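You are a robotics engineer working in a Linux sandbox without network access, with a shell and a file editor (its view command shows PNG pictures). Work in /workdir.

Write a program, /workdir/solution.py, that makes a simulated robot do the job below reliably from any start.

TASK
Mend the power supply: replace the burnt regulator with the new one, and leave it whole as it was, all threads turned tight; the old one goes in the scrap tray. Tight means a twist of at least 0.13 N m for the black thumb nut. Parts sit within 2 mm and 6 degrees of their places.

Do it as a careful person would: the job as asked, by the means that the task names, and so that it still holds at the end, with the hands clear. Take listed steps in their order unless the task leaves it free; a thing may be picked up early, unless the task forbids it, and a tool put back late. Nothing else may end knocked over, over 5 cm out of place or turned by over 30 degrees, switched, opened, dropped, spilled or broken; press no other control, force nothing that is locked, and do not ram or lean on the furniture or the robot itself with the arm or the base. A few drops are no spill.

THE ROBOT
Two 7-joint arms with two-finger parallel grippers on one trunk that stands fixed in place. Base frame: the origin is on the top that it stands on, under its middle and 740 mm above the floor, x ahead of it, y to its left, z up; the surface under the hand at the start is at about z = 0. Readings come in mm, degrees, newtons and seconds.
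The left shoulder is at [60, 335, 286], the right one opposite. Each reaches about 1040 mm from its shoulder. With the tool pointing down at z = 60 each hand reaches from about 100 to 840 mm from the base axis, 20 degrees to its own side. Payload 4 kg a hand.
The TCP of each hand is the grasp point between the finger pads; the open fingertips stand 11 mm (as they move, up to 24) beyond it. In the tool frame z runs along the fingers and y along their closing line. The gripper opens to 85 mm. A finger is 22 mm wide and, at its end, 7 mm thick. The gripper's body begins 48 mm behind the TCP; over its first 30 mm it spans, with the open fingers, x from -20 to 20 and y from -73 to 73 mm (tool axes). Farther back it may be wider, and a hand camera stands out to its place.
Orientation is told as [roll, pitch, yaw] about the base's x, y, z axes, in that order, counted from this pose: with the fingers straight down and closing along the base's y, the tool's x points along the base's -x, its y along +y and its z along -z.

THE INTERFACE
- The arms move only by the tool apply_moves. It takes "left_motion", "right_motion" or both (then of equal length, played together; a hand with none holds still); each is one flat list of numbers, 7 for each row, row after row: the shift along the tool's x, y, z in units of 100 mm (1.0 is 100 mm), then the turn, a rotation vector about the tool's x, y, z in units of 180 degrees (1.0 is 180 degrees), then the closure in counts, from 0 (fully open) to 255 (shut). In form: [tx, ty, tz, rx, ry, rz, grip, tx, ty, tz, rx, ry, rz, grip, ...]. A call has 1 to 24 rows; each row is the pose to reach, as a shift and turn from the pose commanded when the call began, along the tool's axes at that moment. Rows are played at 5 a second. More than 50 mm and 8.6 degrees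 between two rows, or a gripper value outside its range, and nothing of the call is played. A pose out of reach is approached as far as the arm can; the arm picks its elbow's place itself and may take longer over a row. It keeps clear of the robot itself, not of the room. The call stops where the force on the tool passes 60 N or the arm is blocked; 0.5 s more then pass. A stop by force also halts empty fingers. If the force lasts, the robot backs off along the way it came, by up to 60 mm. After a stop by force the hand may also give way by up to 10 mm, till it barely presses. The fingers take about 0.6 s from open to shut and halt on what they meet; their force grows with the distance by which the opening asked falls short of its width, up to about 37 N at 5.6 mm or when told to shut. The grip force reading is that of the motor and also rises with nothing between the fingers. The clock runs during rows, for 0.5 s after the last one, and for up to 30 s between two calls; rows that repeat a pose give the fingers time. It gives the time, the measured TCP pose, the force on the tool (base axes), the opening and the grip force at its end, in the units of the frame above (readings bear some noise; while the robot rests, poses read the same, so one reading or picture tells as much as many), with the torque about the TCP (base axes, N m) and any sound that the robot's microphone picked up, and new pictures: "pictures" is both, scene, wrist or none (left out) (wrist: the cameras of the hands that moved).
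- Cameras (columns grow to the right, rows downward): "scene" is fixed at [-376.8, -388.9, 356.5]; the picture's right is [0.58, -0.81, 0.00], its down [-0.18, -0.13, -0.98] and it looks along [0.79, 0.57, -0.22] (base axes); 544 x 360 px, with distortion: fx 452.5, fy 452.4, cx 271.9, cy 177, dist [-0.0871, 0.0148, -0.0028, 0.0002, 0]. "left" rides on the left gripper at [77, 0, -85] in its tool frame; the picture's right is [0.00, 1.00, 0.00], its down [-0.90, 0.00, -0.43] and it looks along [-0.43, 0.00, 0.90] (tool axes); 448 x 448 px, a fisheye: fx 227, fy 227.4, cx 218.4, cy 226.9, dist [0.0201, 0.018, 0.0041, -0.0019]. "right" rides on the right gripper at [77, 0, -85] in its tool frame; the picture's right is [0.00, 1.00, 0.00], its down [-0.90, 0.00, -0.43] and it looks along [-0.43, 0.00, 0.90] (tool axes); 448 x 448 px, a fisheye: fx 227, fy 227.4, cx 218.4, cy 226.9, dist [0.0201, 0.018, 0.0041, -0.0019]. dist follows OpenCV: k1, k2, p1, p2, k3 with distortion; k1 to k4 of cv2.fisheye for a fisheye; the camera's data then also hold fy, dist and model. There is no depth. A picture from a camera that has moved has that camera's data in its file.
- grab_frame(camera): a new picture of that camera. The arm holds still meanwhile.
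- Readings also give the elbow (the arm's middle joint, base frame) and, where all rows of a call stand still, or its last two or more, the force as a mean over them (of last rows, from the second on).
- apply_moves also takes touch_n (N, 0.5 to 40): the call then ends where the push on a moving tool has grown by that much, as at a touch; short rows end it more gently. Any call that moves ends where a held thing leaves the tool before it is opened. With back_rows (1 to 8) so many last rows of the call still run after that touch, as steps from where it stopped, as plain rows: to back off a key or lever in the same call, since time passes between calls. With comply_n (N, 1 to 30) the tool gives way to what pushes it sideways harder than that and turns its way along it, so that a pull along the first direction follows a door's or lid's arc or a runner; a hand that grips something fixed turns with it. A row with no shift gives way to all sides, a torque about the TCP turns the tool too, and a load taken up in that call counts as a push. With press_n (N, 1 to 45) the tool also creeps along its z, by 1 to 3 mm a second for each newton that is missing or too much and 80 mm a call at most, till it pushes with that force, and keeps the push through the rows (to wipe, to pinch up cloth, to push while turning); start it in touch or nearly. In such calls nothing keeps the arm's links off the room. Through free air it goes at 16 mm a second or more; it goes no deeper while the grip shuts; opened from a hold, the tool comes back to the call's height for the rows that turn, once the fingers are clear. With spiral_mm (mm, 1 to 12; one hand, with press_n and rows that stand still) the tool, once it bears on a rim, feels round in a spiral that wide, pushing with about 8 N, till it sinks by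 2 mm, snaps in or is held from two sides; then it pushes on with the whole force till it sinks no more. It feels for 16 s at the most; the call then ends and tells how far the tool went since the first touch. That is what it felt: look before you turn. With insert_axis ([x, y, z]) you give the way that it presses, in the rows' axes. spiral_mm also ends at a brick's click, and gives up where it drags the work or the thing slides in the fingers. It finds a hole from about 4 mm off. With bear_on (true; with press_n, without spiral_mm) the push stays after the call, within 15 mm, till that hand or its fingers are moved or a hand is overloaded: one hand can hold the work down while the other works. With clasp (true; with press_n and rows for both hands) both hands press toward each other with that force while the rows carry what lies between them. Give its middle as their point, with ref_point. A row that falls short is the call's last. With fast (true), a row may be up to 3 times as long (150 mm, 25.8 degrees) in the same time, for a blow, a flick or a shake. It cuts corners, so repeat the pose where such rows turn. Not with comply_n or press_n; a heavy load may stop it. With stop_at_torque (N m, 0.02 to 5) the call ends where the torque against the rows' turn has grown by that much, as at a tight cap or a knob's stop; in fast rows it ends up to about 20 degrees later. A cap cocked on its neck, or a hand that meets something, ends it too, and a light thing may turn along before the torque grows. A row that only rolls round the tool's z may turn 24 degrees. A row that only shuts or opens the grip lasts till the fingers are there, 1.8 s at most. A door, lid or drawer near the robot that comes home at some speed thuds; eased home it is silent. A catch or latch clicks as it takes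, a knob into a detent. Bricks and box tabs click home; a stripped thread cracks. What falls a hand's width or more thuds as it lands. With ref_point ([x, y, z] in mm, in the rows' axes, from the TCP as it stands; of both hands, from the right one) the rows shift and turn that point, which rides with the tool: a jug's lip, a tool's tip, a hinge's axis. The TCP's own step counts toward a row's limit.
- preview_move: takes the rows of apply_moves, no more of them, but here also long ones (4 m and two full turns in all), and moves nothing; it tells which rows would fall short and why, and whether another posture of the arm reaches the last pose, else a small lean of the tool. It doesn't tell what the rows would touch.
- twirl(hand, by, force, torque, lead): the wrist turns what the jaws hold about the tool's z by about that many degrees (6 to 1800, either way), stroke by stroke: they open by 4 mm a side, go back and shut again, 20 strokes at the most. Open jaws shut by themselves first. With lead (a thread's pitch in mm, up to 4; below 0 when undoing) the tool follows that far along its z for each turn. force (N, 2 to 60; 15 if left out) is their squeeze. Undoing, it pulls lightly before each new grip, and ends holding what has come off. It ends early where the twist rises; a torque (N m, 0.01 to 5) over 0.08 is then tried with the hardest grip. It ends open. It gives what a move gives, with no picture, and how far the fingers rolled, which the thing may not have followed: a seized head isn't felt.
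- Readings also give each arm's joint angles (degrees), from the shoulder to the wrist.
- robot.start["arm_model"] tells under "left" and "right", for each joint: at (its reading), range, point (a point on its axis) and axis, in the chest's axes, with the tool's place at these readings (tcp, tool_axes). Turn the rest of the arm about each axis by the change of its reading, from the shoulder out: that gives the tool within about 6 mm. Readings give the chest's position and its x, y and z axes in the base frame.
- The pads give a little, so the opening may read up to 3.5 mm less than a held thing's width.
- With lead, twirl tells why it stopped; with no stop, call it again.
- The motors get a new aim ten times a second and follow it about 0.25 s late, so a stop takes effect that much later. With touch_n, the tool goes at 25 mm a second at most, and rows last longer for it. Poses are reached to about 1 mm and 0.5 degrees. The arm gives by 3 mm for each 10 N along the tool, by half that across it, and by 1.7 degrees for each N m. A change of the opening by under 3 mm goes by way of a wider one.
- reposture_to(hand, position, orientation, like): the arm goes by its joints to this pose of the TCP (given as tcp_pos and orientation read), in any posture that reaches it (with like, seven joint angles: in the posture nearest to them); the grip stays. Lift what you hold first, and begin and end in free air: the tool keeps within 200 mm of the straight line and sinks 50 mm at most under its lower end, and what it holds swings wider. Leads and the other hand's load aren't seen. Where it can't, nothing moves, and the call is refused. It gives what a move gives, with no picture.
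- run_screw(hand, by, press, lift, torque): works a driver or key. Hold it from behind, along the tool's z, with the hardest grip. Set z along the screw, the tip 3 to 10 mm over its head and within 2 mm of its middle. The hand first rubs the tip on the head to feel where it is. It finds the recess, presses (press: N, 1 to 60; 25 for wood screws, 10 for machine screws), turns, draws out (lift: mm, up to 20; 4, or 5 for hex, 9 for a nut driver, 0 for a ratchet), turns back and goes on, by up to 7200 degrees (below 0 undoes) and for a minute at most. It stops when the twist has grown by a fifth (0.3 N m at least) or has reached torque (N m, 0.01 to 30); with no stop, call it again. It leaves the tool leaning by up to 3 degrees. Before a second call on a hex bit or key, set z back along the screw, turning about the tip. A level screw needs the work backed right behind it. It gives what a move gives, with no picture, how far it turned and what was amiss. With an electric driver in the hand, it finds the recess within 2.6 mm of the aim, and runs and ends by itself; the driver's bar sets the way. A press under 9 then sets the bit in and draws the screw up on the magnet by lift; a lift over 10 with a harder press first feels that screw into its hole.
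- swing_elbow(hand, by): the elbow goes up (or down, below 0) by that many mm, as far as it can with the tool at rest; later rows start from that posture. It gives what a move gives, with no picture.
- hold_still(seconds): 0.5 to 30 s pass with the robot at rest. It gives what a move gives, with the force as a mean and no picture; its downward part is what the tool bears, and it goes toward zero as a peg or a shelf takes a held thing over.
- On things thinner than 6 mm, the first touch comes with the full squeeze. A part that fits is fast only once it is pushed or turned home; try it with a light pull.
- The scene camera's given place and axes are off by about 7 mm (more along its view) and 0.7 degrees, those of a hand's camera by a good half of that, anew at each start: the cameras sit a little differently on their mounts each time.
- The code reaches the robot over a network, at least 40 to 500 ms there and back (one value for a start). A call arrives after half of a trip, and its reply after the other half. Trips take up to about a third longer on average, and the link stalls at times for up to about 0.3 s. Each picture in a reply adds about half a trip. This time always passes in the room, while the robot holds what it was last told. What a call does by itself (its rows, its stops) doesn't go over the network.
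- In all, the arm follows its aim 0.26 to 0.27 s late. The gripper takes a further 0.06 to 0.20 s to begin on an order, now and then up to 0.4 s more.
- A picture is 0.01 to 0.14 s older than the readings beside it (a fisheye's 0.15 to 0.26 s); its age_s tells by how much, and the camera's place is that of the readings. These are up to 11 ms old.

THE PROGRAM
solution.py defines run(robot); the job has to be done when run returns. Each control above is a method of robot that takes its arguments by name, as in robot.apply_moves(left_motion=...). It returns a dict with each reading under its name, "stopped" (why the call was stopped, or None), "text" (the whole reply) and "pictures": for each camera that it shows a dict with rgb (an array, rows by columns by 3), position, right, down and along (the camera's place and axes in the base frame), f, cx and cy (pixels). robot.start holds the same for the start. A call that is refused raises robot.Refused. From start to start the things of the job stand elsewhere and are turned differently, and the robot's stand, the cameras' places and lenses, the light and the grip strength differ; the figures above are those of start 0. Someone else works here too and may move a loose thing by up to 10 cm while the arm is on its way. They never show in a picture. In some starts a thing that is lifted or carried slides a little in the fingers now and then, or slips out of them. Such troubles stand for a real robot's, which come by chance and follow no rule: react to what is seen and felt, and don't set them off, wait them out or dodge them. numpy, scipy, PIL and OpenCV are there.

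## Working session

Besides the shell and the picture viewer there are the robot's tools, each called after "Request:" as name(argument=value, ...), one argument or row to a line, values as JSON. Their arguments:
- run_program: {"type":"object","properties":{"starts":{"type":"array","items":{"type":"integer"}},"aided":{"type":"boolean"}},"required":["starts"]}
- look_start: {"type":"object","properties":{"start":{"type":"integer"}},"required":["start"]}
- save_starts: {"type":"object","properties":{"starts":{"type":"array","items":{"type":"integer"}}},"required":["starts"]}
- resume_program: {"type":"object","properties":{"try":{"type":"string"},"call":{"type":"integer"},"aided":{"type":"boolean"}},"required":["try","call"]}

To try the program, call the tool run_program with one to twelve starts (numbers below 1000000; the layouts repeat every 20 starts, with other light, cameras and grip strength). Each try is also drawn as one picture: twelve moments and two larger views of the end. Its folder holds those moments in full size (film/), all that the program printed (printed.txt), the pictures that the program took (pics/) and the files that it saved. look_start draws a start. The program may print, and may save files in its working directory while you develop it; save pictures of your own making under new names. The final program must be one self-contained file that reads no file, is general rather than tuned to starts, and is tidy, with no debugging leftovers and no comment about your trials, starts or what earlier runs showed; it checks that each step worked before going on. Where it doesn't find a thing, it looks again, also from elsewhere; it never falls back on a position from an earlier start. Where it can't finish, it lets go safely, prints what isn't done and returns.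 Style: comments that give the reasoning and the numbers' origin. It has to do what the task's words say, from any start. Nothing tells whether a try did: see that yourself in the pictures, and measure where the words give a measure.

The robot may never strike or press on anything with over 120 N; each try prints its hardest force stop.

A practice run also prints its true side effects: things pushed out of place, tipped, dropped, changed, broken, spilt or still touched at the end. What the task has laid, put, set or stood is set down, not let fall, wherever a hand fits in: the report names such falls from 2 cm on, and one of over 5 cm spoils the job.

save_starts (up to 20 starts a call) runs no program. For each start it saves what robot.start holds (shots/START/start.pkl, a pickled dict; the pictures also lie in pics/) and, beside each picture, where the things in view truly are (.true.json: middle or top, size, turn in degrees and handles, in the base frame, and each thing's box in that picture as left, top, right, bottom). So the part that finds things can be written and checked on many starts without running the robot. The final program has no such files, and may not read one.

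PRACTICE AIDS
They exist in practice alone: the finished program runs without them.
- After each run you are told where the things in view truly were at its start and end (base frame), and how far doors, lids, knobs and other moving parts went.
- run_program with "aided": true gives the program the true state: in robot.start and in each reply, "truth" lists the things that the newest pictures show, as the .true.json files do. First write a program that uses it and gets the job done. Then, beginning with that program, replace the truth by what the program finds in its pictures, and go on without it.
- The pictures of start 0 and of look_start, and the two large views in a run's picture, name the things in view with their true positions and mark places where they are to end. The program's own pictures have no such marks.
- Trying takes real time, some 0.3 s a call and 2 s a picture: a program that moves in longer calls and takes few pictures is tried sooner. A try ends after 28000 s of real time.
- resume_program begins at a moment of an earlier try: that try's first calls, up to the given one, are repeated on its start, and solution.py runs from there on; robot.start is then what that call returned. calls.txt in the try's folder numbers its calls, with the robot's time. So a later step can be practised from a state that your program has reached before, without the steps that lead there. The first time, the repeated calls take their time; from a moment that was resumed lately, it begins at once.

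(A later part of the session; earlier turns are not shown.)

```bash
cd /workdir/dev; cat p2_things.py
```

```text
# --------------------------------------------------------------------------
# The things of the job. Sizes were measured by fitting edges to close pictures from several
# sides. A thing's origin is under its middle; all parts sit in the case with its x along theirs.
# --------------------------------------------------------------------------


class Thing:
    """size: half length, half width, height. patch: a prism of one tint by which it is picked out,
    as (tint, half length, half width, lower z, upper z). It looks alike when turned by symmetry."""

    symmetry = 180
    sure = 0.62  # true fits score 0.7 and more, chance ones seldom over 0.55
    lost = False  # it has fallen, and pose is where it was let go

    def __init__(self):
        self.pose = None
        self.shape = Shape()
        self.outline(self.shape)

    def recognise(self, view, T):
        """The pose of a fitted look-alike if it is this thing, turned as near as may be to its last."""
        turn = 0 if self.pose is None else wrap(yaw_of(self.pose) - yaw_of(T))
        return T @ pose(yaw=self.symmetry * round(turn / self.symmetry))


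# The tool's pose in a part's frame, the width between the fingers, and whether it suits the case.
Grip = namedtuple("Grip", "pose width plain")


class Part(Thing):
    """seat: its place in the case. lead: how far above the seat it meets its guides. holds: where
    the fingers can close on it, as (turn of their line from its y, width, height of their tips)."""

    play_in_hand = (6, 0.5, 6, 0, 0, 0.3)  # the pads hold its y, and one picture tells a small tilt poorly
    seated = False
    stand_off = 0  # held, it hides what lies below it from the camera unless the hand stands so far back

    def foot(self):
        x, y = np.meshgrid(np.linspace(-1, 1, 9), np.linspace(-1, 1, 5))
        return np.dstack([x * self.size[0], y * self.size[1], 0 * x]).reshape(-1, 3)

    def grips(self):
        """Only the first hold, from straight above, leaves the hand room in the case. The other
        grips get a part away from a neighbour on the bench."""
        grips = []
        for lean in (0, -25, 25):
            for hold in self.holds:
                yaw, width, tips = hold
                for turn in range(0, 360, 180 if self.symmetry >= 90 else 45):
                    corner = 11 * abs(np.sin(np.radians(lean)))  # half a finger's width, dipping
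                    at_tips = pose((0, 0, tips + corner), yaw + turn) @ twist((0, 0, 0, 0, lean, 0))
                    tool = at_tips @ tool_pose((0, 0, tip_reach(width)), 0)
                    grips.append(Grip(tool, width, lean == 0 and hold is self.holds[0]))
        return grips


class Nut(Part):
    size, patch, symmetry = (11.5, 11.5, 12), ("solid", 10, 10, 4, 11), 1
    holds, lead = [(0, 22, 2.5)], 7
    play_in_hand = SLID  # it is too small for its size to tell its distance
    risen, tried = 0.0, False  # how far it is up its stud, and whether it has been set on it before

    def __init__(self, name, x):
        super().__init__()
        self.name, self.seat = name, (x, 0, 103)

    def outline(self, shape):
        shape.circle(0, 0, 11.3, 11, lean=-82, shade=-1)  # black all over: only its skyline shows
        shape.circle(0, 0, 5.2, 11, lean=82, shade=-1)
        shape.circle(0, 0, 12, 2.2, shade=-1)
        shape.block(7.5, 7.5, 1, 11)


class Cover(Part):
    name, size, patch = "cover", (66, 38, 72), ("dark", 66, 38, 3, 54)
    seat, holds, lead = (0, 0, 48), [(90, 12, 57.5)], 12  # held by its handle
    play_in_hand = (0.5, 6, 6, 5, 0, 0.3)  # it can swing, which moves its foot far
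    stand_off = 70

    def outline(self, shape):
        shape.rectangle(65.9, 37.9, 55, step=4)
        shape.rectangle(65.9, 37.9, 0, face=DOWN, step=4)
        shape.rectangle(6.1, 23.7, 69, lean=-80, shade=-1, margin=4)  # the handle
        for side in (-1, 1):
            for x in side * np.array([12, 18, 24, 30]):  # the air slots
                shape.line((x + 1.46, -20, 55), (x + 1.46, 20, 55), shade=-1, step=9)
                shape.line((x - 1.46, 20, 55), (x - 1.46, -20, 55), shade=-1, step=9)
        shape.block(65, 37, 0.5, 54.5)
        shape.block(5, 22, 55, 70)


class Fan(Part):
    name, size, patch, symmetry = "fan", (25, 25, 15), ("solid", 25, 25, 1, 14), 90
    seat, holds, lead = (0, 0, 83), [(0, 50, 3), (90, 50, 3)], 7

    def outline(self, shape):
        shape.rectangle(24.9, 24.9, 15, margin=5)
        shape.rectangle(24.9, 24.9, 0, face=DOWN, margin=5)
        shape.circle(0, 0, 15, 9.6, shade=1)  # the label
        for x in (-20, 20):
            for y in (-20, 20):
                shape.circle(x, y, 15, 1.8, shade=-1)
        shape.block(24, 24, 0.5, 14.5)


class Sink(Part):
    name, size, patch = "heat sink", (39, 25, 28), ("solid", 39, 25, 0, 5)
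    seat, holds, lead = (0, 0, 62), [(0, 50, 3), (90, 50, 8)], 13

    def outline(self, shape):
        for side in (-1, 1):
            shape.line((39 * side, -25, 5.3), (39 * side, 25, 5.3), UP, (side, 0, 0), margin=4, step=2)
            shape.circle(32 * side, 0, 5.3, 2.7, lean=80, shade=-1)
            shape.line((-22, 25 * side, 20), (22, 25 * side, 20), (0, -side, 0), (0, -side, 0), step=4)
            for end in (-1, 1):
                shape.line((27 * end, 25 * side, 5.3), (36 * end, 25 * side, 5.3), UP, (0, side, 0), margin=0)
        for x in range(-24, 25, 4):  # the fins' tops
            shape.line((x + 1, -12, 20.3), (x + 1, 12, 20.3), shade=1, margin=0, step=24)
            shape.line((x - 1, 12, 20.3), (x - 1, -12, 20.3), shade=1, margin=0, step=24)
        shape.block(38.5, 24.5, 0.5, 4.5)
        shape.block(24.5, 24.5, 4, 20)


class Regulator(Part):
    size, patch = (20, 18, 14), ("pale", 20, 18, 14, 14)
    seat, holds, lead = (0, 0, 48), [(0, 36, 6.8), (90, 40, 3)], 6  # 6.8 is clear of the socket's 5.6 mm rim

    def __init__(self, burnt):
        super().__init__()
        self.name, self.burnt = "burnt regulator" if burnt else "new regulator", burnt

    def outline(self, shape):
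        shape.rectangle(19.9, 17.9, 13.7, lean=-80, margin=3, step=2)  # the lid's skyline
        shape.rectangle(19.9, 17.9, 12, lean=80, shade=1, margin=3, step=2)  # where it meets the black body
        shape.rectangle(20, 17.5, 0, face=DOWN, margin=4, step=4)
        shape.block(19.5, 17, 0.5, 13.5)

    def recognise(self, view, T):
        """The burnt one has a brown stain. The new one's bold line of print lies on its +y side."""
        x, y = np.meshgrid(np.arange(-13.0, 14), np.arange(-13.0, 14))
        rgb = view.colours(view.project(apply(T, np.dstack([x, y, 0 * x + 14])))) + 6
        brown = np.log(rgb[..., 0] / rgb[..., 2])
        if (np.percentile(brown, 90) - np.percentile(brown, 10) > 0.3) != self.burnt:
            return None
        if self.burnt:
            return super().recognise(view, T)
        grey = rgb.mean(2)
        ink = 1 - grey / ndimage.grey_closing(grey, size=(11, 11))
        return T if ink[np.abs(y - 5) < 4].mean() > ink[np.abs(y + 5) < 4].mean() else T @ pose(yaw=180)


class Tray(Thing):
    name, size, patch = "scrap tray", (60, 50, 26), ("red", 59, 49, 3, 25)
    floor = 4
    sure = 0.4  # its rim is faint, but its tint is unmistakable

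    def outline(self, shape):
        shape.rectangle(59.6, 49.2, 25, margin=12, step=4)


class Case(Thing):
    """The case with the parts that are seated in it; their poses follow its own."""

    name, size = "power supply", (86, 68, 120)

    def __init__(self, parts):
        self.parts, self.pose = parts, None
        self.rebuild()

    def rebuild(self):
        self.shape = shape = Shape()
        shape.block(84, 54, 0, 44)
        for side in (-1, 1):
            # Rounded edges and the black rails show sharply only as skylines, on their far sides.
            inward_x, inward_y = [(-side, 0, 0)] * 2, [(0, -side, 0)] * 2
            shape.line((85.9 * side, -48, 45.3), (85.9 * side, 48, 45.3), *inward_x, step=5)
            shape.line((-78, 55.9 * side, 45.3), (78, 55.9 * side, 45.3), *inward_y, step=5)
            shape.line((62.6 * side, -33 * side, 61), (62.6 * side, 33 * side, 61), *inward_x, shade=-1)
            shape.line((56 * side, 33.8 * side, 48.7), (-56 * side, 33.8 * side, 48.7), shade=-1, step=4)  # the board
            shape.circle(52 * side, 0, 110, 1.7, lean=-82, shade=1)  # a stud's tip
            shape.block(1.5, 1.5, 48, 108, x=52 * side)
            shape.block(1.2, 35, 46, 59, x=61.3 * side)
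            for y in (-22, 22):  # the capacitors' bright tops
                shape.circle(49.5 * side, y, 67.2, 5, shade=1)
                shape.block(4.5, 4.5, 48, 66, x=49.5 * side, y=y)
        inside = [part for part in self.parts if part.seated]
        for part in inside:
            shape.join(part.shape, part.seat)
        closed = any(isinstance(part, Cover) for part in inside)
        self.patch = ("dark", 66, 38, 51, 102) if closed else ("solid", 86, 56, 3, 45)

    def seat_of(self, part):
        return self.pose @ pose(part.seat)

    def find_front(self, views):
        """Turn the pose so that the knob and the two terminals stick out at -y, as they do."""
        def controls_seen(T):
            hits = 0
            for x, tint in ((14, "dark"), (48, "red"), (66, "dark")):
                points = apply(T, [(x + dx, y, 24) for dx in (-2, 0, 2) for y in (-60, -62, -64)])
                hits += sum((view.has_tint(points, tint) & view.sees(points, self, [(self.shape, T)])).sum() for view in views)
            return hits

        self.pose = max((self.pose, self.pose @ pose(yaw=180)), key=controls_seen)


# --------------------------------------------------------------------------
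# The bench: finding things on it, and room for the hand and for parts
# --------------------------------------------------------------------------

CELL = 3.0
CORNER = np.array([-120.0, -640.0])  # the mapped part of the bench spans what the arms can work on
CELLS = np.stack(np.meshgrid(np.arange(CORNER[0], 640, CELL), np.arange(CORNER[1], 640, CELL), indexing="ij"), -1)


def cells_at(z):
    return np.dstack([CELLS, np.full(CELLS.shape[:2], float(z))])


def search(view, thing, count=4):
    """The likeliest upright poses of a thing: where a patch of its size and tint has a border of another.

    A prism's footprint is what shows its tint both at its lower and at its upper level.
    """
    tint, half_x, half_y, *levels = thing.patch
    shown = np.minimum(*[view.sees(points, but=thing) * (2.0 * view.has_tint(points, tint) - 1)
                         for points in map(cells_at, levels)])
    span = int((np.hypot(half_x, half_y) + 9) / CELL)
    x, y = CELL * np.mgrid[-span:span + 1, -span:span + 1]
    yaws = np.arange(0, thing.symmetry, 7.5)
    scores = []
    for yaw in np.radians(yaws):
        out = np.maximum(np.abs(x * np.cos(yaw) + y * np.sin(yaw)) - half_x, np.abs(y * np.cos(yaw) - x * np.sin(yaw)) - half_y)
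        inside, border = out < -1, (out > 2) & (out < 9)
        scores.append(cv2.filter2D(shown, -1, (inside / inside.sum() - border / border.sum()) / 2))
    score, best_yaw = np.max(scores, 0), yaws[np.argmax(scores, 0)]
    poses = []
    while len(poses) < count and score.max() > 0.5:
        cell = np.unravel_index(score.argmax(), score.shape)
        poses.append(pose((*CELLS[cell], 0), best_yaw[cell]))
        score[np.linalg.norm(CELLS - CELLS[cell], axis=-1) < half_x + half_y] = 0
    return poses


def on_mat(view, thing, T):
    """Whether a fair share of the thing's surroundings is mat, unlike those of the leaflet's drawings."""
    at = np.linspace(0, 2 * np.pi, 40)
    ring = apply(upright(T), (np.hypot(*thing.size[:2]) + 10) * np.stack([np.cos(at), np.sin(at), 0 * at], 1))
    return view.has_tint(ring, "mat").mean() > 0.25


class Bench:
    """Where the mat was bare when last seen. What is neither bare nor a known thing counts as tall."""

    def __init__(self):
        self.bare = np.zeros(CELLS.shape[:2], bool)

    def update(self, view):
        points, eye = cells_at(0), view.camera()[:3, 3]
        steep = np.linalg.norm(CELLS - eye[:2], axis=-1) < 1.5 * eye[2]  # flatter rays land too vaguely
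        seen = view.sees(points) & steep
        self.bare[seen] = view.has_tint(points, "mat")[seen]

    def room(self, things, but=None):
        """A function that tells how far points are, on the level, from anything that reaches up to them."""
        unknown, height = ~self.bare, np.zeros(self.bare.shape)
        for thing in things:
            out = (np.abs(apply(inv(upright(thing.pose)), cells_at(0))[..., :2]) - thing.size[:2]).max(-1)
            height = np.maximum(height, thing.size[2] * (out < 0) * (thing is not but))
            unknown &= out > 15 + 0.3 * thing.size[2]  # it accounts for the blur and shadow around it too
        height[ndimage.binary_opening(unknown, iterations=2, border_value=1)] = np.inf
        levels = np.array([0, 32, 80, 125])  # above the bench, the low parts, the cover and the case
        distance = np.stack([CELL * ndimage.distance_transform_edt(height <= level) for level in levels])

        def room_at(points):
            cell = np.clip(np.round((points[..., :2] - CORNER) / CELL).astype(int), 0, np.array(height.shape) - 1)
            level = np.maximum(np.searchsorted(levels, points[..., 2]) - 1, 0)
            return distance[level, cell[..., 0], cell[..., 1]]

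        return room_at
```

```bash
cd /workdir/dev; cat p3_arm.py
```

```text
# --------------------------------------------------------------------------
# An arm
# --------------------------------------------------------------------------

PLAY = 14  # the fingers open this much wider than a part
CARRY = 135  # the lowest point of the hand or its load travels at this height: 15 mm over the case's handle
ROW_UNITS = np.array([100, 100, 100, 180, 180, 180])


class Upset(Exception):
    """A step went otherwise than planned; it is worth looking again and repeating it."""


class Failed(Exception):
    """The job cannot be finished."""


class Arm:
    """Moves are given in the base frame. Rows count from the commanded pose, which is not read
    back, so aim keeps an estimate of it. A held part is in part, its pose in the tool frame in held."""

    def __init__(self, robot, side):
        self.robot, self.side = robot, side
        self.sign = 1 if side == "left" else -1
        self.shoulder = np.array([60.0, 335.0 * self.sign])
        self.mount, self.mat, self.calibrated = np.zeros(6), None, False
        self.part = self.held = self.grip = None
        self._read(robot.start)
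        self.aim, self.opening = self.tool, 85

    def _read(self, reply):
        self.reply = reply
        self.tool = tool_pose(self.reading("tcp_pos"), 0)
        self.tool[:3, :3] = Rotation.from_euler("xyz", self.reading("orientation"), degrees=True).as_matrix() @ TOOL_DOWN
        self.gap = self.reading("finger_gap")

    def reading(self, name):
        return self.reply[f"{self.side}_{name}"]

    # ---- where the arm can go ----

    def bearing(self, xy):
        out = np.asarray(xy)[..., :2] - self.shoulder
        return np.degrees(np.arctan2(out[..., 1], out[..., 0]))

    def strain(self, xy):
        """How far a place lies outside the ring round the shoulder in which the hand works with ease.
        Pointing down at the bench, it reaches from about 240 to 720 mm."""
        return np.maximum(np.abs(np.linalg.norm(np.asarray(xy)[..., :2] - self.shoulder, axis=-1) - 470) - 170, 0)

    def facing(self, xyz, turn):
        """The tool pointing down with the wrist at a turn: 0 has the camera away from the shoulder."""
        return tool_pose(xyz, self.bearing(xyz) + 180 + turn)

    def watching(self, T):
        """The pose from which the camera sees, past the hand's load, what lies under T."""
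        return T @ pose((-self.part.stand_off if self.part else 0, 0, 0))

    def turn_at(self, T, near=0.0):
        return near + wrap(yaw_of(T) - self.bearing(T[:2, 3]) - 180 - near)

    def _way(self, stops, step, turn_step):
        """Poses from the aim through the stops. The wrist never turns through the end of its range,
        and straight lines are bent away from the shoulder where they would come too near it."""
        poses, start = [], self.aim
        turn = self.turn_at(start, near=-self.sign * self.reading("joint angles")[6])
        for goal in stops:
            a, b = start[:3, 3], goal[:3, 3]
            nearest = min(np.linalg.norm(p[:2] - self.shoulder) for p in (a, b))

            def points(count):
                line = np.linspace(a, b, count + 1)
                out = line[:, :2] - self.shoulder
                line[:, :2] = self.shoulder + out * np.maximum(nearest / np.linalg.norm(out, axis=1, keepdims=True), 1)
                return line

            end_turn = self.turn_at(goal, near=0.1 * turn)  # a little slack, so that noise cannot cost a full turn
            sweep = end_turn - turn + self.bearing(b) - self.bearing(a)
            lean_a, lean_b = (untwist(inv(tool_pose(T[:3, 3], yaw_of(T))) @ T) for T in (start, goal))
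            length = 20 * np.linalg.norm(np.diff(points(20), axis=0), axis=1).max()
            count = int(max(length / step, (abs(sweep) + np.linalg.norm(lean_b - lean_a)) / turn_step)) + 1
            for share, point in zip(np.linspace(0, 1, count + 1)[1:], points(count)[1:]):
                poses.append(tool_pose(point, yaw_of(start) + share * sweep) @ twist(lean_a + share * (lean_b - lean_a)))
            start, turn = goal, end_turn
        return poses

    def above(self, T, z=0.0):
        """T raised to the travelling height, and to z at least."""
        hang = T[2, 3] - (T @ self.held)[2, 3] if self.part else 24
        return shifted(T, dz=max(0, max(z, CARRY + hang) - T[2, 3]))

    def _stops(self, goals, detour):
        """Up, across and down to each goal. A detour turns the wrist over the middle of the bench,
        where the camera swings clear of the robot's own columns."""
        stops = [self.aim]
        for goal in goals:
            start, end = self.above(stops[-1], goal[2, 3]), self.above(goal, stops[-1][2, 3])
            middle = [self.facing((280, 0, end[2, 3]), self.turn_at(T)) for T in (start, end)]
            stops += [start, *middle * detour, end, goal]
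        return stops[1:]

    def _is_open(self, stops):
        try:
            reply = self.robot.preview_move(**self._rows(self._way(stops, 300, 120), unwind=True))
        except self.robot.Refused:  # too long a way to be previewed
            return False
        return "every row is in reach" in reply["text"]

    def reaches(self, *goals):
        """Whether the hand can travel to these poses in turn. A move would just fall short, unannounced."""
        return any(self._is_open(self._stops(goals, detour)) for detour in (False, True))

    # ---- moves ----

    def _rows(self, poses, unwind=False):
        """A preview's long rows take their turns literally, so there they have to count on past 180 degrees."""
        rows, last = [], np.zeros(3)
        for T in poses:
            move = untwist(inv(self.aim) @ T)
            if unwind and move[3:] @ last < 0 and np.linalg.norm(move[3:] - last) > 180:
                move[3:] *= 1 - 360 / np.linalg.norm(move[3:])
            last = move[3:]
            rows += [*map(float, move / ROW_UNITS), round((85 - self.opening) * 3)]
        return {f"{self.side}_motion": rows}

    def _play(self, poses, **options):
        """Play the rows, and tell whether they all ran. A load that is lost on the way is an upset."""
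        for first in range(0, len(poses), 24):
            self._read(self.robot.apply_moves(**self._rows(poses[first:first + 24]), **options))
            stopped = self.reply["stopped"]
            self.aim = self.tool if stopped or "press_n" in options else poses[first:first + 24][-1]
            if self.part and (self.gap < self.grip.width - 5 or "left the tool" in (stopped or "")):
                part, self.part = self.part, None
                part.pose, part.lost = self.tool @ self.held, True
                raise Upset(f"the {part.name} slipped out")
            if stopped:
                return False
        return True

    def _arrive(self, goal):
        """The joints stick and slip, which scatters each arrival by 0.8 mm. So the reading corrects
        the estimate of the commanded pose by half only."""
        for _ in range(3):
            miss = untwist(inv(goal) @ self.tool)
            if np.linalg.norm(miss[:3]) < 8 and np.linalg.norm(miss[3:]) < 3:
                self.aim = goal @ twist(miss / 2)
                return
            self._play([self.aim])
        self.aim = self.tool
        raise Upset("the hand fell short of its goal")

    def go(self, goal, step=40):
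        if not self._play(self._way([goal], step, 8) + [goal]):
            raise Upset("the hand was stopped")
        self._arrive(goal)

    def align(self, goal, tolerance=0.6):
        """Nudge the hand until it stands on the goal, or as near as four arrivals bring it."""
        for _ in range(4):
            miss = untwist(inv(goal) @ self.tool)
            if np.hypot(*miss[:2]) < tolerance and abs(miss[2]) < 1.2 and np.abs(miss[3:]).max() < 0.7:
                return
            self.go(goal, step=5 if np.linalg.norm(miss[:3]) < 15 else 30)

    def rise(self, z=0.0):
        goal = self.above(self.aim, z)
        if goal[2, 3] > self.aim[2, 3] + 3:
            self.go(goal, step=12 if self.part else 25)

    def travel(self, goal):
        """Go to the goal's place, but not below the travelling height."""
        self.rise()
        goal = self.above(goal)
        ways = [self._stops([goal], detour) for detour in (False, True)]
        stops = next(filter(self._is_open, ways), None)
        if stops is None:
            raise Upset("the hand's way is barred")
        if not self._play(self._way(stops, 30 if self.part else 40, 8) + [goal]):
            raise Upset("the hand was stopped")
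        self._arrive(goal)

    def feel(self, goal, step=2, force=4):
        """Move until something is touched, and tell whether it was. The stop comes 0.25 s late, so
        rows of 2 mm keep the push under 12 N; longer rows (25 mm/s) are for ways that should be free."""
        touched = not self._play(self._way([goal], step, 4), touch_n=force)
        if not touched:
            self._arrive(goal)
        return touched

    def descend(self, goal):
        if self.feel(goal, step=15, force=6):
            raise Upset("something is in the way")

    def press(self, feel_round):
        """Press on, and if need be feel round for the hole; 4 mm is well over the error of the aim."""
        self._play([self.aim] * 5, press_n=10, **({"spiral_mm": 4} if feel_round else {}))

    def roll(self, angle, rise=0.0, step=23.5, **options):
        """Turn about the tool's own axis, counter-clockwise from above; tell whether it ran to its end."""
        shares = np.linspace(0, 1, int(abs(angle) / step) + 2)[1:]
        return self._play([self.aim @ pose((0, 0, -rise * share), -angle * share) for share in shares], **options)

    def pull(self, rise):
        """Rise by so much, and tell how hard the hand is then held back."""
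        self._play([shifted(self.aim, dz=rise)] * 3)
        return -self.reply.get(f"{self.side}_mean force", self.reading("ft_force"))[2]

    def open(self):
        """The freed hand springs to its commanded pose, which pressing may have shifted."""
        self.opening = self.grip.width + PLAY
        self._play([self.aim])
        self.aim = self.tool

    def close(self):
        self.opening = 0
        self._play([self.aim])
        if abs(self.gap - self.grip.width) > 3.5:  # the pads give by up to that much
            self.open()
            raise Upset("the fingers missed")

    def picture(self):
        """A picture is up to 0.26 s older than the place given with it, so the arm must be at rest."""
        for _ in range(4):
            before = self.tool
            self._play([self.aim])
            if np.abs(untwist(inv(before) @ self.tool) * [1, 1, 1, 3, 3, 3]).max() < 0.8:
                break
        return self.robot.grab_frame(camera=self.side)["pictures"][self.side]

    def park(self):
        """Beside the robot, clear of the other arm's work and above all that stands on the bench."""
        self.travel(self.facing((300, 560 * self.sign, 340), 0))
```

```bash
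cd /workdir/dev; head -c 29000 p4_job.py
```

```text
# --------------------------------------------------------------------------
# The job
# --------------------------------------------------------------------------

PITCH = 0.8  # of the studs' thread: a nut rises 5 mm in its six and a bit turns
THREAD = 5.0
COLUMNS = [(0, 0), (60, 335), (60, -335)]  # where the robot's mast and arms stand
TIGHT = 0.22  # N m, with a good margin over the 0.13 that is asked and the sensor's noise of 0.02


def hand_points(grip):
    """The outline of the open fingertips, their links, the gripper's body and the camera (tool frame)."""
    opening = grip.width + PLAY
    rims = [(11, opening / 2 + 8, tip_reach(opening)), (14, opening / 2 + 30, -15), (20, 73, -48)]
    points = [(sx * x, sy * y, z) for x, y, z in rims for sx in (-1, 1) for sy in (-1, 1)]
    return np.array(points + [(100, -25, -70), (100, 25, -70)])


class Job:
    def __init__(self, robot):
        self.robot = robot
        self.arms = [Arm(robot, "right"), Arm(robot, "left")]
        self.arm = None
        self.nuts = [Nut("first nut", 52), Nut("second nut", -52)]
        self.stack = [Sink(), Fan(), Cover()]
        self.burnt, self.new, self.tray = Regulator(burnt=True), Regulator(burnt=False), Tray()
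        self.parts = [self.burnt, self.new, *self.stack, *self.nuts]
        for part in self.parts:
            part.seated = part is not self.new
        self.case = Case(self.parts)
        self.bench = Bench()
        self.blocked = []  # tool poses that could not be reached for something in the way

    def steps(self):
        yield "look over the bench", self.survey, ()
        for part in self.nuts + self.stack[::-1]:
            yield f"take off the {part.name}", self.take_off, (part,)
        yield "put the burnt regulator in the scrap tray", self.scrap, ()
        for part in [self.new] + self.stack:
            yield f"fit the {part.name}", self.install, (part,)
        for nut in self.nuts:
            yield f"screw the {nut.name} tight", self.fasten, (nut,)

    def attempt(self, step, arguments):
        """Every step starts from what is known at the time, so after an upset it is simply called again."""
        for _ in range(10):
            try:
                return step(*arguments)
            except Upset as upset:
                print(f"Trying again: {upset}.")
        raise Failed("the step went wrong ten times")

    # ---- seeing ----

    def things(self):
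        """What stands on the bench, as far as is known. Seated and held parts have no pose of their own."""
        return [thing for thing in (self.case, self.tray, *self.parts) if thing.pose is not None and not thing.lost]

    def view(self, arm, picture):
        hiders = {thing: (thing.shape, thing.pose) for thing in self.things()}
        hiders[arm] = (hand_shape(arm.gap), arm.tool)
        if arm.part:
            hiders[arm.part] = (arm.part.shape, arm.tool @ arm.held)
        view = View(picture, arm.mount, hiders, arm.mat)
        arm.mat = view.mat
        if arm.tool[2, 3] > CARRY:  # lower down, the hand's own shadow darkens the mat too much
            self.bench.update(view)
        return view

    def look(self):
        return self.view(self.arm, self.arm.picture())

    def track(self, view, thing):
        """Refit a thing near its last pose, and tell whether it is there."""
        if thing.pose is None or thing.lost:
            return False
        flat = tilt_of(thing.pose) < 0.01
        found = best_fit(view, thing, thing.pose, (FLAT if view.mount.any() else ROUGH) if flat else FREE)
        unmoved = apart(found.pose, thing.pose) < 2  # a fit that confirms the last one needs less proof
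        T = thing.recognise(view, found.pose) if found.score > thing.sure - 0.15 * unmoved else None
        if T is not None:
            thing.pose = upright(T, thing.pose[2, 3]) if flat else T
        return T is not None

    def spot(self, view, thing):
        """Find a thing in the picture, where it was or else anywhere; tell whether it was found."""
        if self.track(view, thing):
            return True
        spread = FLAT if view.mount.any() else ROUGH
        twins = [other for other in self.things() if type(other) is type(thing) and other is not thing]
        for guess in search(view, thing):
            starts = [fit([view], thing, guess @ pose(yaw=yaw), spread, reaches=(8, 4)).pose for yaw in (0, 90)]
            found = max((best_fit(view, thing, start, spread) for start in starts), key=lambda found: found.score)
            T = thing.recognise(view, found.pose) if found.score > thing.sure else None
            if T is not None and on_mat(view, thing, T) and all(apart(T, twin.pose) > 15 for twin in twins):
                thing.pose, thing.lost = upright(T), False
                return True
        return False

    def sits(self, views, part):
        """Whether a part is in its seat, within the millimetre of play that it has there; if so, note it.
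        The case is fitted with the part in it, because a part can hide most of the case."""
        part.seated = True
        self.case.rebuild()
        case = fit(views, self.case, self.case.pose, reaches=(4, 2.5)).pose
        found = fit(views, part, case @ pose(part.seat), (0.5, 0.5, 0, 0, 0, 0.5), reaches=(2.5, 2))
        part.seated = found.score > part.sure and apart(found.pose, case @ pose(part.seat)) < 1.8
        if part.seated:
            self.case.pose, part.pose, part.lost = case, None, False
        self.case.rebuild()
        return part.seated

    def find(self, thing):
        """Look for a thing from above its last place, then over the whole bench, with either arm."""
        for arm in self.free_arms():
            self.use(arm)
            if not arm.part:
                arm.opening = 85
            stands = [tool_pose((x, y * arm.sign, 330), 90 * arm.sign) for x, y in ((290, 80), (240, -150), (400, 300))]
            if thing.pose is not None:
                stands = [arm.watching(arm.facing((*thing.pose[:2, 3], z), turn)) for z, turn in ((220, -70), (270, 70))] + stands
            for stand in stands:
                if arm.reaches(stand):
                    arm.travel(stand)
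                    view = self.look()
                    if self.spot(view, thing):
                        return
                    if thing.lost and not isinstance(thing, Nut) and self.sits([view], thing):
                        return
        raise Failed(f"the {thing.name} is nowhere to be seen")

    def sight(self, thing):
        """Check from here that a thing is where the step was planned for, and return the picture."""
        planned, view = thing.pose, self.look()
        if not self.spot(view, thing):
            self.find(thing)
        elif apart(planned, thing.pose) < 20 and abs(wrap(yaw_of(planned) - yaw_of(thing.pose))) < 15:
            return view
        raise Upset(f"the {thing.name} was not where it was last seen")

    def measure(self, view, spread=None):
        """Refit the held part, which may have slid in the fingers or been pushed up between them."""
        arm, part = self.arm, self.arm.part
        spread = spread or (part.play_in_hand if arm.grip.plain else SLID)
        found = best_fit(view, part, arm.tool @ arm.held, spread, drops=(0, 4, -4))
        if found.score > 0.5:
            arm.held = inv(arm.tool) @ found.pose

    def calibrate(self, thing):
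        """Find the camera's true place on the hand: only then do views from all round agree on a thing."""
        arm, views, poses = self.arm, [], []
        for turn, z in ((-120, 185), (-40, 270), (40, 270), (120, 185)):
            stands = [arm.facing((*thing.pose[:2, 3], height), share * turn) for share, height in ((1, z), (0.8, z), (0.6, 200))]
            stand = next(filter(arm.reaches, stands), None)
            if stand is not None:
                arm.travel(stand)
                view = self.look()
                if self.spot(view, thing):
                    views.append(view)
                    poses.append((thing.pose, arm.tool))
        if len(views) < 3:
            self.find(thing)
            raise Upset(f"the {thing.name} was not seen from all round")
        # A first guess: the camera's sideways error shifts each view's result along the hand's axes.
        system = np.vstack([np.hstack([np.eye(2), -tool[:2, :2]]) for _, tool in poses])
        x, y, *error = np.linalg.lstsq(system, np.concatenate([T[:2, 3] for T, _ in poses]), rcond=None)[0]
        arm.mount[:3] += views[-1].given[:3, :3].T @ arm.tool[:3, :3] @ np.r_[error, 0]
        found = fit(views, thing, pose((x, y, 0), yaw_of(thing.pose)), reaches=(6, 4, 2.5, 2), calibrate=True)
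        if min(fit([view], thing, found.pose, (0.3, 0.3, 0, 0, 0, 0.2), (2,)).score for view in views) < thing.sure:
            arm.mount[:] = 0
            raise Upset("the views do not agree")
        thing.pose, arm.calibrated = found.pose, True
        return views

    # ---- choosing arms, grips and spots ----

    def free_arms(self):
        """The arms that may work next, the working one first."""
        return [self.arm] + [arm for arm in self.arms if arm is not self.arm and not self.arm.part]

    def use(self, arm):
        if arm is not self.arm:
            next(other for other in self.arms if other is not arm).park()
            self.arm = arm

    def handiest(self, routes):
        """Of several (grip, tool poses in turn), the one in reach with the easiest wrist and the most room."""
        room = self.bench.room(self.things())

        def cost(route):
            grip, tools = route
            turns = np.abs([self.arm.turn_at(T) for T in tools])
            cramped = sum(np.maximum(15 - room(apply(T, hand_points(grip))), 0).sum() for T in tools)
            return (0.1 * turns + np.maximum(turns - 100, 0)).sum() + 3 * cramped + 180 - tilt_of(tools[0])

        return next((route for route in sorted(routes, key=cost)[:6] if self.arm.reaches(*route[1])), None)

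    def free_spot(self, goal):
        """A pose on the bench for the held part: near the case, with room for it and the hand. If it
        is to go on to a goal out of this arm's reach, where the other arm reaches, and turned its way."""
        arm, part = self.arm, self.arm.part
        hand = inv(arm.held)
        points = np.vstack([part.foot(), apply(hand, hand_points(arm.grip))])
        room = self.bench.room(self.things())
        places = cells_at(0)[::4, ::4].reshape(-1, 3)
        places = places[sum(each.strain(places) for each in ([arm] if goal is None else self.arms)) == 0]
        by_column = sum(np.maximum(200 - np.linalg.norm(places[:, :2] - xy, axis=1), 0) for xy in COLUMNS)
        spots = []
        for yaw in range(0, 360, 30):
            clear = room(places[:, None] + apply(pose(yaw=yaw), points)).min(1)
            turn = np.abs(wrap(yaw + yaw_of(hand) - arm.bearing(places) - 180))
            cost = np.linalg.norm(places - self.case.pose[:3, 3], axis=1) + 5 * np.maximum(45 - clear, 0) + 0.3 * turn
            cost += 2 * by_column + (0 if goal is None else abs(wrap(yaw_of(goal) - yaw)))
            spots += [(cost[i], yaw, *places[i]) for i in np.flatnonzero((clear >= 12) & (turn < 125))]
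        for _, yaw, *place in sorted(spots)[:400:20]:
            if arm.reaches(pose(place, yaw) @ hand):
                return pose(place, yaw)
        raise Failed(f"there is no room on the bench for the {part.name}")

    # ---- picking up and setting down ----

    def pose_of(self, part):
        return self.case.seat_of(part) if part.seated else part.pose

    def choose_grip(self, part, goals):
        """Take the arm and the grip that reach both the part and a goal, or failing that the part.
        Grips that have met something, or would by the map, come last."""
        T = self.pose_of(part)
        room = self.bench.room(self.things(), but=self.case if part.seated else part)
        grips = [grip for grip in part.grips() if grip.plain or not part.seated]
        untried = [grip for grip in grips if all(np.abs(untwist(inv(T @ grip.pose) @ met)).max() > 8 for met in self.blocked)]
        roomy = [grip for grip in untried if room(apply(T @ grip.pose, hand_points(grip))).min() > 0]
        plain = [grip for grip in roomy if grip.plain]
        for choice, ends in ((plain, [[goal] for goal in goals]), (plain, [[]]), (roomy, [[]]), (untried, [[]]), (grips, [[]])):
            routes = [(grip, [place @ grip.pose for place in (T, *end)]) for grip in choice for end in ends]
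            for arm in self.free_arms():
                if routes and max(arm.strain(tool[:2, 3]) for tool in routes[0][1]) < 90:
                    self.use(arm)
                    route = self.handiest(routes)
                    if route:
                        return route[0]
        raise Failed(f"the {part.name} is out of reach")

    def reach_round(self, part, grip):
        """Bring the open fingers round a part, checking on the way down that it is still there."""
        arm, thing = self.arm, self.case if part.seated else part
        arm.grip, arm.opening = grip, grip.width + PLAY
        over = part.size[2] + 12 - apply(grip.pose, hand_points(grip))[:, 2].min()
        arm.travel(self.pose_of(part) @ grip.pose)
        self.sight(thing)
        self.blocked.append(self.pose_of(part) @ grip.pose)
        arm.descend(shifted(self.pose_of(part) @ grip.pose, dz=over))
        before = self.pose_of(part)
        if not self.track(self.look(), thing) or np.abs(untwist(inv(before) @ self.pose_of(part))).max() > 6:
            raise Upset(f"the {thing.name} has moved")
        arm.align(shifted(self.pose_of(part) @ grip.pose, dz=over), tolerance=1.5)
        arm.descend(self.pose_of(part) @ grip.pose)
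        self.blocked.pop()

    def take_hold(self, part, held):
        self.arm.part, self.arm.held = part, held
        part.pose, part.seated = None, False
        self.case.rebuild()

    def pick(self, part, goals=()):
        if part.lost:
            self.find(part)
        grip = self.choose_grip(part, goals)
        arm = self.arm
        if not arm.calibrated:
            self.calibrate(self.case if part.seated else part)
        self.reach_round(part, grip)
        arm.align(self.pose_of(part) @ grip.pose, tolerance=0.6 if part.seated or isinstance(part, Nut) else 1.2)
        arm.close()
        miss = untwist(inv(self.pose_of(part) @ grip.pose) @ arm.tool)
        self.take_hold(part, inv(grip.pose @ twist(miss * [1, 0, 1, 0, 1, 0])))  # the pads centre and square it

    def bring(self, part, goals):
        """Carry a part to above the handiest of its goal poses, and return that one. What one arm
        or one grip cannot do alone goes by way of a spot on the bench."""
        if self.arm.part is not part:
            self.pick(part, goals)
        arm = self.arm
        arm.rise()
        route = arm.grip.plain and self.handiest([(arm.grip, [goal @ inv(arm.held)]) for goal in goals])
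        if not route:
            self.set_aside(goals[0] if arm.grip.plain else None)
            raise Upset(f"the {part.name} needs another grip")
        arm.travel(arm.watching(route[1][0]))
        return route[1][0] @ arm.held

    def release(self, T):
        """Let go of the held part, which stands at T, and draw the hand straight up."""
        arm = self.arm
        part, arm.part = arm.part, None
        part.pose = T
        arm.open()
        arm.rise()

    def set_down(self, goal):
        arm, part = self.arm, self.arm.part
        arm.descend(shifted(goal, dz=12) @ inv(arm.held))
        if not arm.feel(shifted(goal, dz=-10) @ inv(arm.held)):
            raise Upset(f"nothing bears the {part.name}")
        self.release(upright(arm.tool @ arm.held, goal[2, 3]))
        self.sight(part)

    def set_aside(self, goal=None):
        arm = self.arm
        arm.rise()
        spot = self.free_spot(goal)
        for _ in range(3):  # the picture from above the spot may show that it is no longer free
            arm.travel(spot @ inv(arm.held))
            self.measure(self.look())
            if self.bench.room(self.things())(apply(spot, arm.part.foot())).min() >= 9:
                return self.set_down(spot)
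            spot = self.free_spot(goal)
        raise Upset("the spots on the bench were taken")

    # ---- the nuts ----

    def longest_stroke(self, nut):
        """Half of the longest turn that the wrist can make over a nut's stud."""
        place = (self.case.seat_of(nut) @ nut.grips()[0].pose)[:3, 3]
        for arm in self.free_arms():
            self.use(arm)
            for half in (130, 100, 70, 45):
                if arm.reaches(arm.facing(place, -half), arm.facing(place, half)):
                    return half
        raise Failed(f"the wrist cannot turn the {nut.name}")

    def nut_grip(self, nut, turn, risen):
        """The tool's pose, in the frame of a nut's seat, when the nut has risen so far on its stud."""
        seat = self.case.seat_of(nut)
        return inv(seat) @ self.arm.facing((seat @ pose((0, 0, risen)) @ nut.grips()[0].pose)[:3, 3], turn)

    def on_thread(self):
        """Pull at the gripped nut. The arm gives 3 mm for 10 N and scatters by 1 mm, so a thread
        that holds shows within 6 mm. Otherwise the nut is free, and has been lifted by that much."""
        return any(self.arm.pull(rise) > 2.5 for rise in (2, 2, 2))

    def unscrew(self, nut):
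        half = self.longest_stroke(nut)
        arm = self.arm
        if not arm.calibrated:
            self.calibrate(self.case)
        lead = PITCH * 2 * half / 360
        self.reach_round(nut, Grip(self.nut_grip(nut, -half, nut.risen), 22, True))
        for _ in range(int(2 * THREAD / lead)):
            arm.align(self.case.seat_of(nut) @ self.nut_grip(nut, -half, nut.risen), tolerance=1.0)
            arm.close()
            if not arm.roll(2 * half, rise=lead):
                arm.open()
                raise Upset("the hand was stopped")
            nut.risen = min(nut.risen + lead, THREAD)
            level = arm.aim[2, 3]
            if not self.on_thread():
                return self.take_hold(nut, inv(nut.grips()[0].pose))
            arm.open()
            arm.roll(-2 * half, rise=level - arm.aim[2, 3])
        raise Failed(f"the {nut.name} does not come off")

    def start_thread(self, nut):
        """Set a nut on its stud and turn it until the thread holds it; only then may the fingers open."""
        if self.arm.part is not nut:
            self.bring(nut, [self.case.seat_of(nut) @ pose(yaw=yaw) for yaw in range(0, 360, 45)])
        arm, half = self.arm, self.longest_stroke(nut)
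        turned = upright(self.case.seat_of(nut) @ self.nut_grip(nut, -half / 2, 0) @ arm.held)
        self.aim_over_seat(nut, yaw_of(turned) - yaw_of(self.case.pose))
        if not arm.feel(shifted(arm.aim, dz=-nut.lead - 6)):
            raise Upset("the nut did not meet its stud")
        if nut.tried:
            arm.press(feel_round=True)
        nut.tried = True
        arm.roll(1.5 * half, press_n=5)  # backwards first: that squares the nut and finds the thread's start
        arm.roll(-2 * half, press_n=5, stop_at_torque=TIGHT)
        if not self.on_thread():
            raise Upset("the thread did not catch")
        nut.seated, nut.risen, arm.part = True, THREAD - PITCH * 2 * half / 360, None
        self.case.rebuild()
        arm.open()
        return half

    def fasten(self, nut):
        if nut.seated:
            half = self.longest_stroke(nut)
            self.reach_round(nut, Grip(self.nut_grip(nut, half, nut.risen), 22, True))
        else:
            half = self.start_thread(nut)
        arm, lead = self.arm, PITCH * 2 * half / 360
        for _ in range(int(2 * THREAD / lead)):
            self.regrip(nut, half)
            seated = not arm.roll(-2 * half, rise=-min(lead, nut.risen), stop_at_torque=0.1)
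            nut.risen = max(nut.risen - lead, 0)
            arm.open()
            if seated:
                # The last twist goes slowly, so that the late stop does not overstrain the thread.
                self.regrip(nut, 30)
                tight = not arm.roll(-70, step=3, stop_at_torque=TIGHT)
                arm.open()
                if tight:
                    return self.check_nut(nut)
        raise Failed(f"the {nut.name} does not get tight")

    def regrip(self, nut, turn):
        arm = self.arm
        goal = self.case.seat_of(nut) @ self.nut_grip(nut, turn, nut.risen)
        arm.roll(turn - arm.turn_at(arm.aim), rise=goal[2, 3] - arm.aim[2, 3])
        arm.align(goal, tolerance=1.0)
        arm.close()

    def check_nut(self, nut):
        """A nut that binds before it is down on the cover is cross-threaded."""
        self.arm.rise()
        view = self.sight(self.case)
        del view.hiders[self.case]
        seat = self.case.seat_of(nut)
        found = max((fit([view], nut, shifted(seat, dz=dz), (0.3, 0.3, 5, 0, 0, 0)) for dz in (0, 2, 4)), key=lambda found: found.score)
        if found.pose[2, 3] - seat[2, 3] > 2.5:
            raise Failed(f"the {nut.name} binds before it is down")

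    # ---- the steps ----

    def survey(self):
        wanted = (self.case, self.new, self.tray)
        if self.arm is None:
            for arm in self.arms:
                view = self.view(arm, self.robot.start["pictures"][arm.side])
                for thing in wanted:
                    if thing.pose is None:
                        self.spot(view, thing)

        def effort(arm):
            """Most of the work is at the case, so that counts most."""
            return sum(weight * arm.strain(thing.pose[:2, 3]) for weight, thing in zip((3, 1, 1), wanted) if thing.pose is not None)

        for thing in wanted:
            if thing.pose is None:
                self.use(min(self.arms, key=effort))
                self.find(thing)
        self.use(min(self.arms, key=effort))
        self.case.find_front(self.calibrate(self.case))

    def take_off(self, part):
        if part.seated and isinstance(part, Nut):
            self.unscrew(part)
        elif part.seated:
            self.pick(part)
        elif self.arm.part is not part:
            self.find(part)
            if not part.seated:
                return
            self.pick(part)
        self.set_aside()

    def scrap(self):
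        part, tray = self.burnt, self.tray
        if part.lost:
            self.find(part)
        if part.pose is None or np.any(np.abs(apply(inv(tray.pose), part.pose[:3, 3])[:2]) > (45, 35)):
            goal = self.bring(part, [tray.pose @ pose((0, 0, tray.floor), yaw) for yaw in range(0, 360, 45)])
            self.measure(self.sight(tray))
            self.set_down(pose((*tray.pose[:2, 3], tray.floor), yaw_of(goal)))

    def aim_over_seat(self, part, yaw=0.0):
        """Bring the held part to just above its guides, measuring it and the case in the same pictures."""
        arm = self.arm

        def over_seat(clearance):
            return self.case.seat_of(part) @ pose((0, 0, part.lead + clearance), yaw) @ inv(arm.held)

        arm.travel(arm.watching(over_seat(0)))
        self.measure(self.sight(self.case))
        arm.align(arm.above(over_seat(0)), tolerance=1.5)
        arm.descend(over_seat(9))
        view = self.look()
        if not part.stand_off:
            self.track(view, self.case)
        self.measure(view)
        arm.align(over_seat(3))

    def install(self, part):
        if part.lost:
            self.find(part)
        if part.seated:
            return
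        self.bring(part, [self.case.seat_of(part)])
        arm = self.arm
        self.aim_over_seat(part)
        arm.feel(shifted(arm.aim, dz=-part.lead - 7))
        for pushes in range(4):  # a plain push, then a spiral for each of the cover's two sets of guides
            self.measure(self.look(), SLID)
            if (arm.tool @ arm.held)[2, 3] < part.seat[2] + min(part.lead / 2, 4):
                break
            if pushes == 3:
                raise Upset(f"the {part.name} does not go home")
            arm.press(feel_round=pushes > 0)
        part.lost = True  # until it has been seen to sit
        self.release(arm.tool @ arm.held)
        if not self.sits([self.look()], part):
            raise Upset(f"the {part.name} does not sit right")

    def let_go(self):
        """Leave the bench safe: set down what is held, and lift the hand clear."""
        arm = self.arm
        if arm.part:
            try:
                self.set_aside()
            except (Upset, Failed, self.robot.Refused):
                if arm.part:
                    arm.feel(shifted(arm.aim, dz=-(arm.tool @ arm.held)[2, 3] - 5), step=4)
                    self.release(arm.tool @ arm.held)
        if arm.opening == 0:
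            arm.open()
        arm.rise(280)


def run(robot):
    job = Job(robot)
    to_do = list(job.steps())
    try:
        while to_do:
            job.attempt(*to_do[0][1:])
            del to_do[0]
        print("Done: the new regulator is in, the supply is closed, and the burnt one is in the scrap tray.")
    except (Failed, robot.Refused) as trouble:
        print(f"Stopped: {trouble}. Not done: {'; '.join(name for name, *_ in to_do)}.")
    try:
        job.let_go()
    except (Upset, robot.Refused) as trouble:
        print(f"The hand is not clear: {trouble}.")
```

```bash
cd /workdir/dev; tail -c +29001 p4_job.py; cat z_debug.py
```

```text
# ======================= development only =======================
import builtins, pickle, time, os, traceback
_log=open('log.txt','w'); _S=dict(n=0,t=0,truth=[],pic=None,t0=time.time(),base=0)
def log(*a): builtins.print(f"[{_S['n']} {_S['t']:.0f}]",*a,file=_log); _log.flush()
def print(*a): builtins.print(f"[{_S['n']}]",*a); log('PRINT',*a)
def P(T): return None if T is None else ' '.join(f'{v:.1f}' for v in np.r_[T[:3,3],yaw_of(T),tilt_of(T)])
class Spy:
    def __init__(s,r): s._r=r; s.start=r.start; s.Refused=r.Refused
    def __getattr__(s,name):
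        f=getattr(s._r,name)
        def g(**k):
            _S['n']+=1
            if name=='apply_moves' and _S.get('inject'):
                r=_S['inject'](s,k)
                if r: return r
            try: r=f(**k)
            except s.Refused as e: log('REFUSED',name,e); raise
            _S['t']=r.get('t',_S['t'])
            if name=='grab_frame': _S['truth']=r.get('truth',[])
            if name=='preview_move' and 'every row' not in r['text']: log('  preview',r['text'][:170])
            if name=='apply_moves':
                side='left' if 'left_motion' in k else 'right'; o={a:b for a,b in k.items() if not a.endswith('motion')}
                extra=[l for l in r['text'].split('\n') if not l.startswith(('left','right','chest','t:','stopped'))]
                if r['stopped'] or extra or 'spiral_mm' in o or 'stop_at_torque' in o:
                    log('  move',o,r[side+'_tcp_pos'],r[side+'_orientation'],'F',r[side+'_ft_force'],'T',r[side+'_torque'],'gap',r[side+'_finger_gap'],(r['stopped'] or '')[:75],*extra)
            return r
        return g
_NAMES={'power supply':'power supply case','new regulator':'regulator','cover':'supply cover','fan':'cooling fan','first nut':'black thumb nut','second nut':'black thumb nut'}
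def tru(thing,T):
    c=[t for t in _S['truth'] if t['name']==_NAMES.get(thing.name,thing.name) and 'centre' in t]
    if not c or T is None: return ''
    t=min(c,key=lambda t:np.hypot(*(T[:2,3]-t['centre'][:2]))); xy=np.array(t['centre'][:2])
    if thing.name=='power supply': xy=xy+6*np.array([-np.sin(np.radians(t['yaw'])),np.cos(np.radians(t['yaw']))])
    return f"TRUE {xy.round(1)} z{t['foot_top_z'][0]} y{t['yaw']} t{t['tilt']}"
def _wrap(cls,name,after):
    f=getattr(cls,name)
    def g(s,*a,**k):
        r=f(s,*a,**k); after(s,r,*a,**k); return r
    setattr(cls,name,g)
_bf=best_fit; _fit=fit
def fit(*a,**k):
    r=_fit(*a,**k); _S['raw']=r; return r
def best_fit(*a,**k):
    r=_bf(*a,**k); _S['fit']=r; return r
_wrap(Job,'track',lambda s,r,v,t: t.pose is not None and not t.lost and log(' track',t.name,r,f"{_S['fit'].score:.2f}" if 'fit' in _S else '',P(t.pose),tru(t,t.pose)))
_sp=Job.spot
def _spot(s,v,t):
    before=t.pose; r=_sp(s,v,t)
    if not r or before is None or apart(before,t.pose)>8: log(' spot',t.name,r,P(t.pose),tru(t,t.pose))
    return r
Job.spot=_spot
_wrap(Job,'measure',lambda s,r,v,*a: log(' measure',s.arm.part.name,f"{_S['fit'].score:.2f}",'held',s.arm.held[:3,3].round(1),P(s.arm.tool@s.arm.held),tru(s.arm.part,s.arm.tool@s.arm.held)))
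_wrap(Job,'calibrate',lambda s,r,t: log(' calibrated',s.arm.side,s.arm.mount.round(2),P(t.pose),[round(fit([v],t,t.pose,reaches=(2,)).score,2) for v in r]))
_wrap(Job,'free_spot',lambda s,r,g: log(' free_spot',P(r)))
_wrap(Job,'take_hold',lambda s,r,p,g: log(' hold',p.name,s.arm.side,P(s.arm.tool),'turn',round(s.arm.turn_at(s.arm.tool)),'held',s.arm.held[:3,3].round(1),'gap',s.arm.gap,'F',s.arm.reading('ft_force')))
_wrap(Job,'longest_stroke',lambda s,r,n: log(' stroke',r))
_wrap(Job,'check_nut',lambda s,r,n: log(' check_nut'))
_wrap(Arm,'pull',lambda s,r,d: log('  pull',round(r,1),s.reading('tcp_pos'),s.reading('ft_force')))
_wrap(Arm,'park',lambda s,r: log(' parked',s.side))
_wrap(Job,'sits',lambda s,r,v,p: log(' sits',p.name,r,P(s.case.pose),f"{_S['raw'].score:.2f}",untwist(inv(s.case.seat_of(p))@_S['raw'].pose).round(1),tru(p,s.case.seat_of(p))))
_lk=Job.look
def _look(s):
    v=_lk(s); a=s.arm
    with open('looks.pkl','ab') as f: pickle.dump(dict(n=_S['n'],side=a.side,tool=a.tool,gap=a.gap,mount=a.mount.copy(),mat=a.mat,part=a.part and a.part.name,held=a.held,calibrated=a.calibrated,
        things={t.name:(t.pose,getattr(t,'seated',None),t.lost) for t in (s.case,s.tray,*s.parts)},truth=_S['truth']),f)
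    return v
Job.look=_look
def _dump(job,name):
    r=job.robot; job.robot=None
    for a in job.arms: a.robot=None; rep=a.reply; a.reply={k:v for k,v in rep.items() if k!='pictures'}
    def flat(o): return {k:v for k,v in o.__dict__.items() if k not in('shape','parts','part')}
    d=dict(n=_S['n'],arms=[{**flat(a),'grip':a.grip and tuple(a.grip)} for a in job.arms],part=[job.parts.index(a.part) if a.part else None for a in job.arms],arm=job.arms.index(job.arm) if job.arm else None,
           things=[flat(t) for t in (job.case,job.tray,*job.parts)],bare=np.packbits(job.bench.bare))
    pickle.dump(d,open(name,'wb')); job.robot=r
    for a in job.arms: a.robot=r
def _load(job,name):
    d=pickle.load(open(name,'rb')); _S['n']=d['n']
    for a,x,p in zip(job.arms,d['arms'],d['part']):
        a.__dict__.update(x); a.grip=a.grip and Grip(*a.grip); a.robot=job.robot; a.part=None if p is None else job.parts[p]
    job.arm=job.arms[d['arm']]
    for t,x in zip((job.case,job.tray,*job.parts),d['things']): t.__dict__.update(x)
    job.case.rebuild(); job.bench.bare=np.unpackbits(d['bare'])[:job.bench.bare.size].reshape(job.bench.bare.shape).astype(bool)
_steps=Job.steps
def steps(s):
    all_=list(_steps(s))
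    _S['job']=s
    if RESUME: _load(s,RESUME[0])
    out=[]
    for i,(name,f,a) in enumerate(all_):
        if (RESUME and i<RESUME[1]) or i>LAST: continue
        def g(*a,i=i,name=name,f=f):
            log(f'STEP {i}',name,f'real {time.time()-_S["t0"]:.0f}'); _dump(s,f'state_{_S["n"]}_{i}.pkl'); return (HOOK.get(i) or f)(*((s,) if HOOK.get(i) else ()),*a)
        out.append((name,g,a))
    return out
Job.steps=steps
def plan_drop(mode,value):
    """let go when the load passes a height over its seat / a distance from its seat / after a time"""
    def inject(spy,k):
        job=_S['job']; a=job.arm; key=a.side+'_motion'
        if not a.part or key not in k or 'press_n' in k: return
        rows=np.reshape(k[key],(-1,7)); Ts=[a.aim@a.held]+[a.aim@twist(r[:6]*ROW_UNITS)@a.held for r in rows]; seat=job.case.seat_of(a.part)
        q=[(T[2,3] if apart(T,seat)<6 else np.nan) if mode=='height' else apart(T,seat) for T in Ts]
        hit=[i for i in range(len(rows)) if (q[i]-value)*(q[i+1]-value)<0]
        if not hit: return
        i=hit[0]; rows=rows[:i+3].copy(); rows[max(i-1,0)+1 if i else 0:,6]=round((85-a.grip.width-12)*3); _S['inject']=None
        spy._r.apply_moves(**{key:[float(x) for x in rows.ravel()]}); _S['n']+=1
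        r=spy._r.apply_moves(**{key:[0,0,0,0,0,0,255]}); _S['t']=r['t']; log('DROPPED',a.part.name,mode,round(value),P(Ts[i+1]))
        return {**r,'stopped':'the held thing left the tool'}
    _S['inject']=inject
RESUME=None; LAST=99; HOOK={}
_run=run
def run(robot):
    try: _run(Spy(robot))
    except Exception: log(traceback.format_exc()); raise
    log('END real',round(time.time()-_S['t0']))
```

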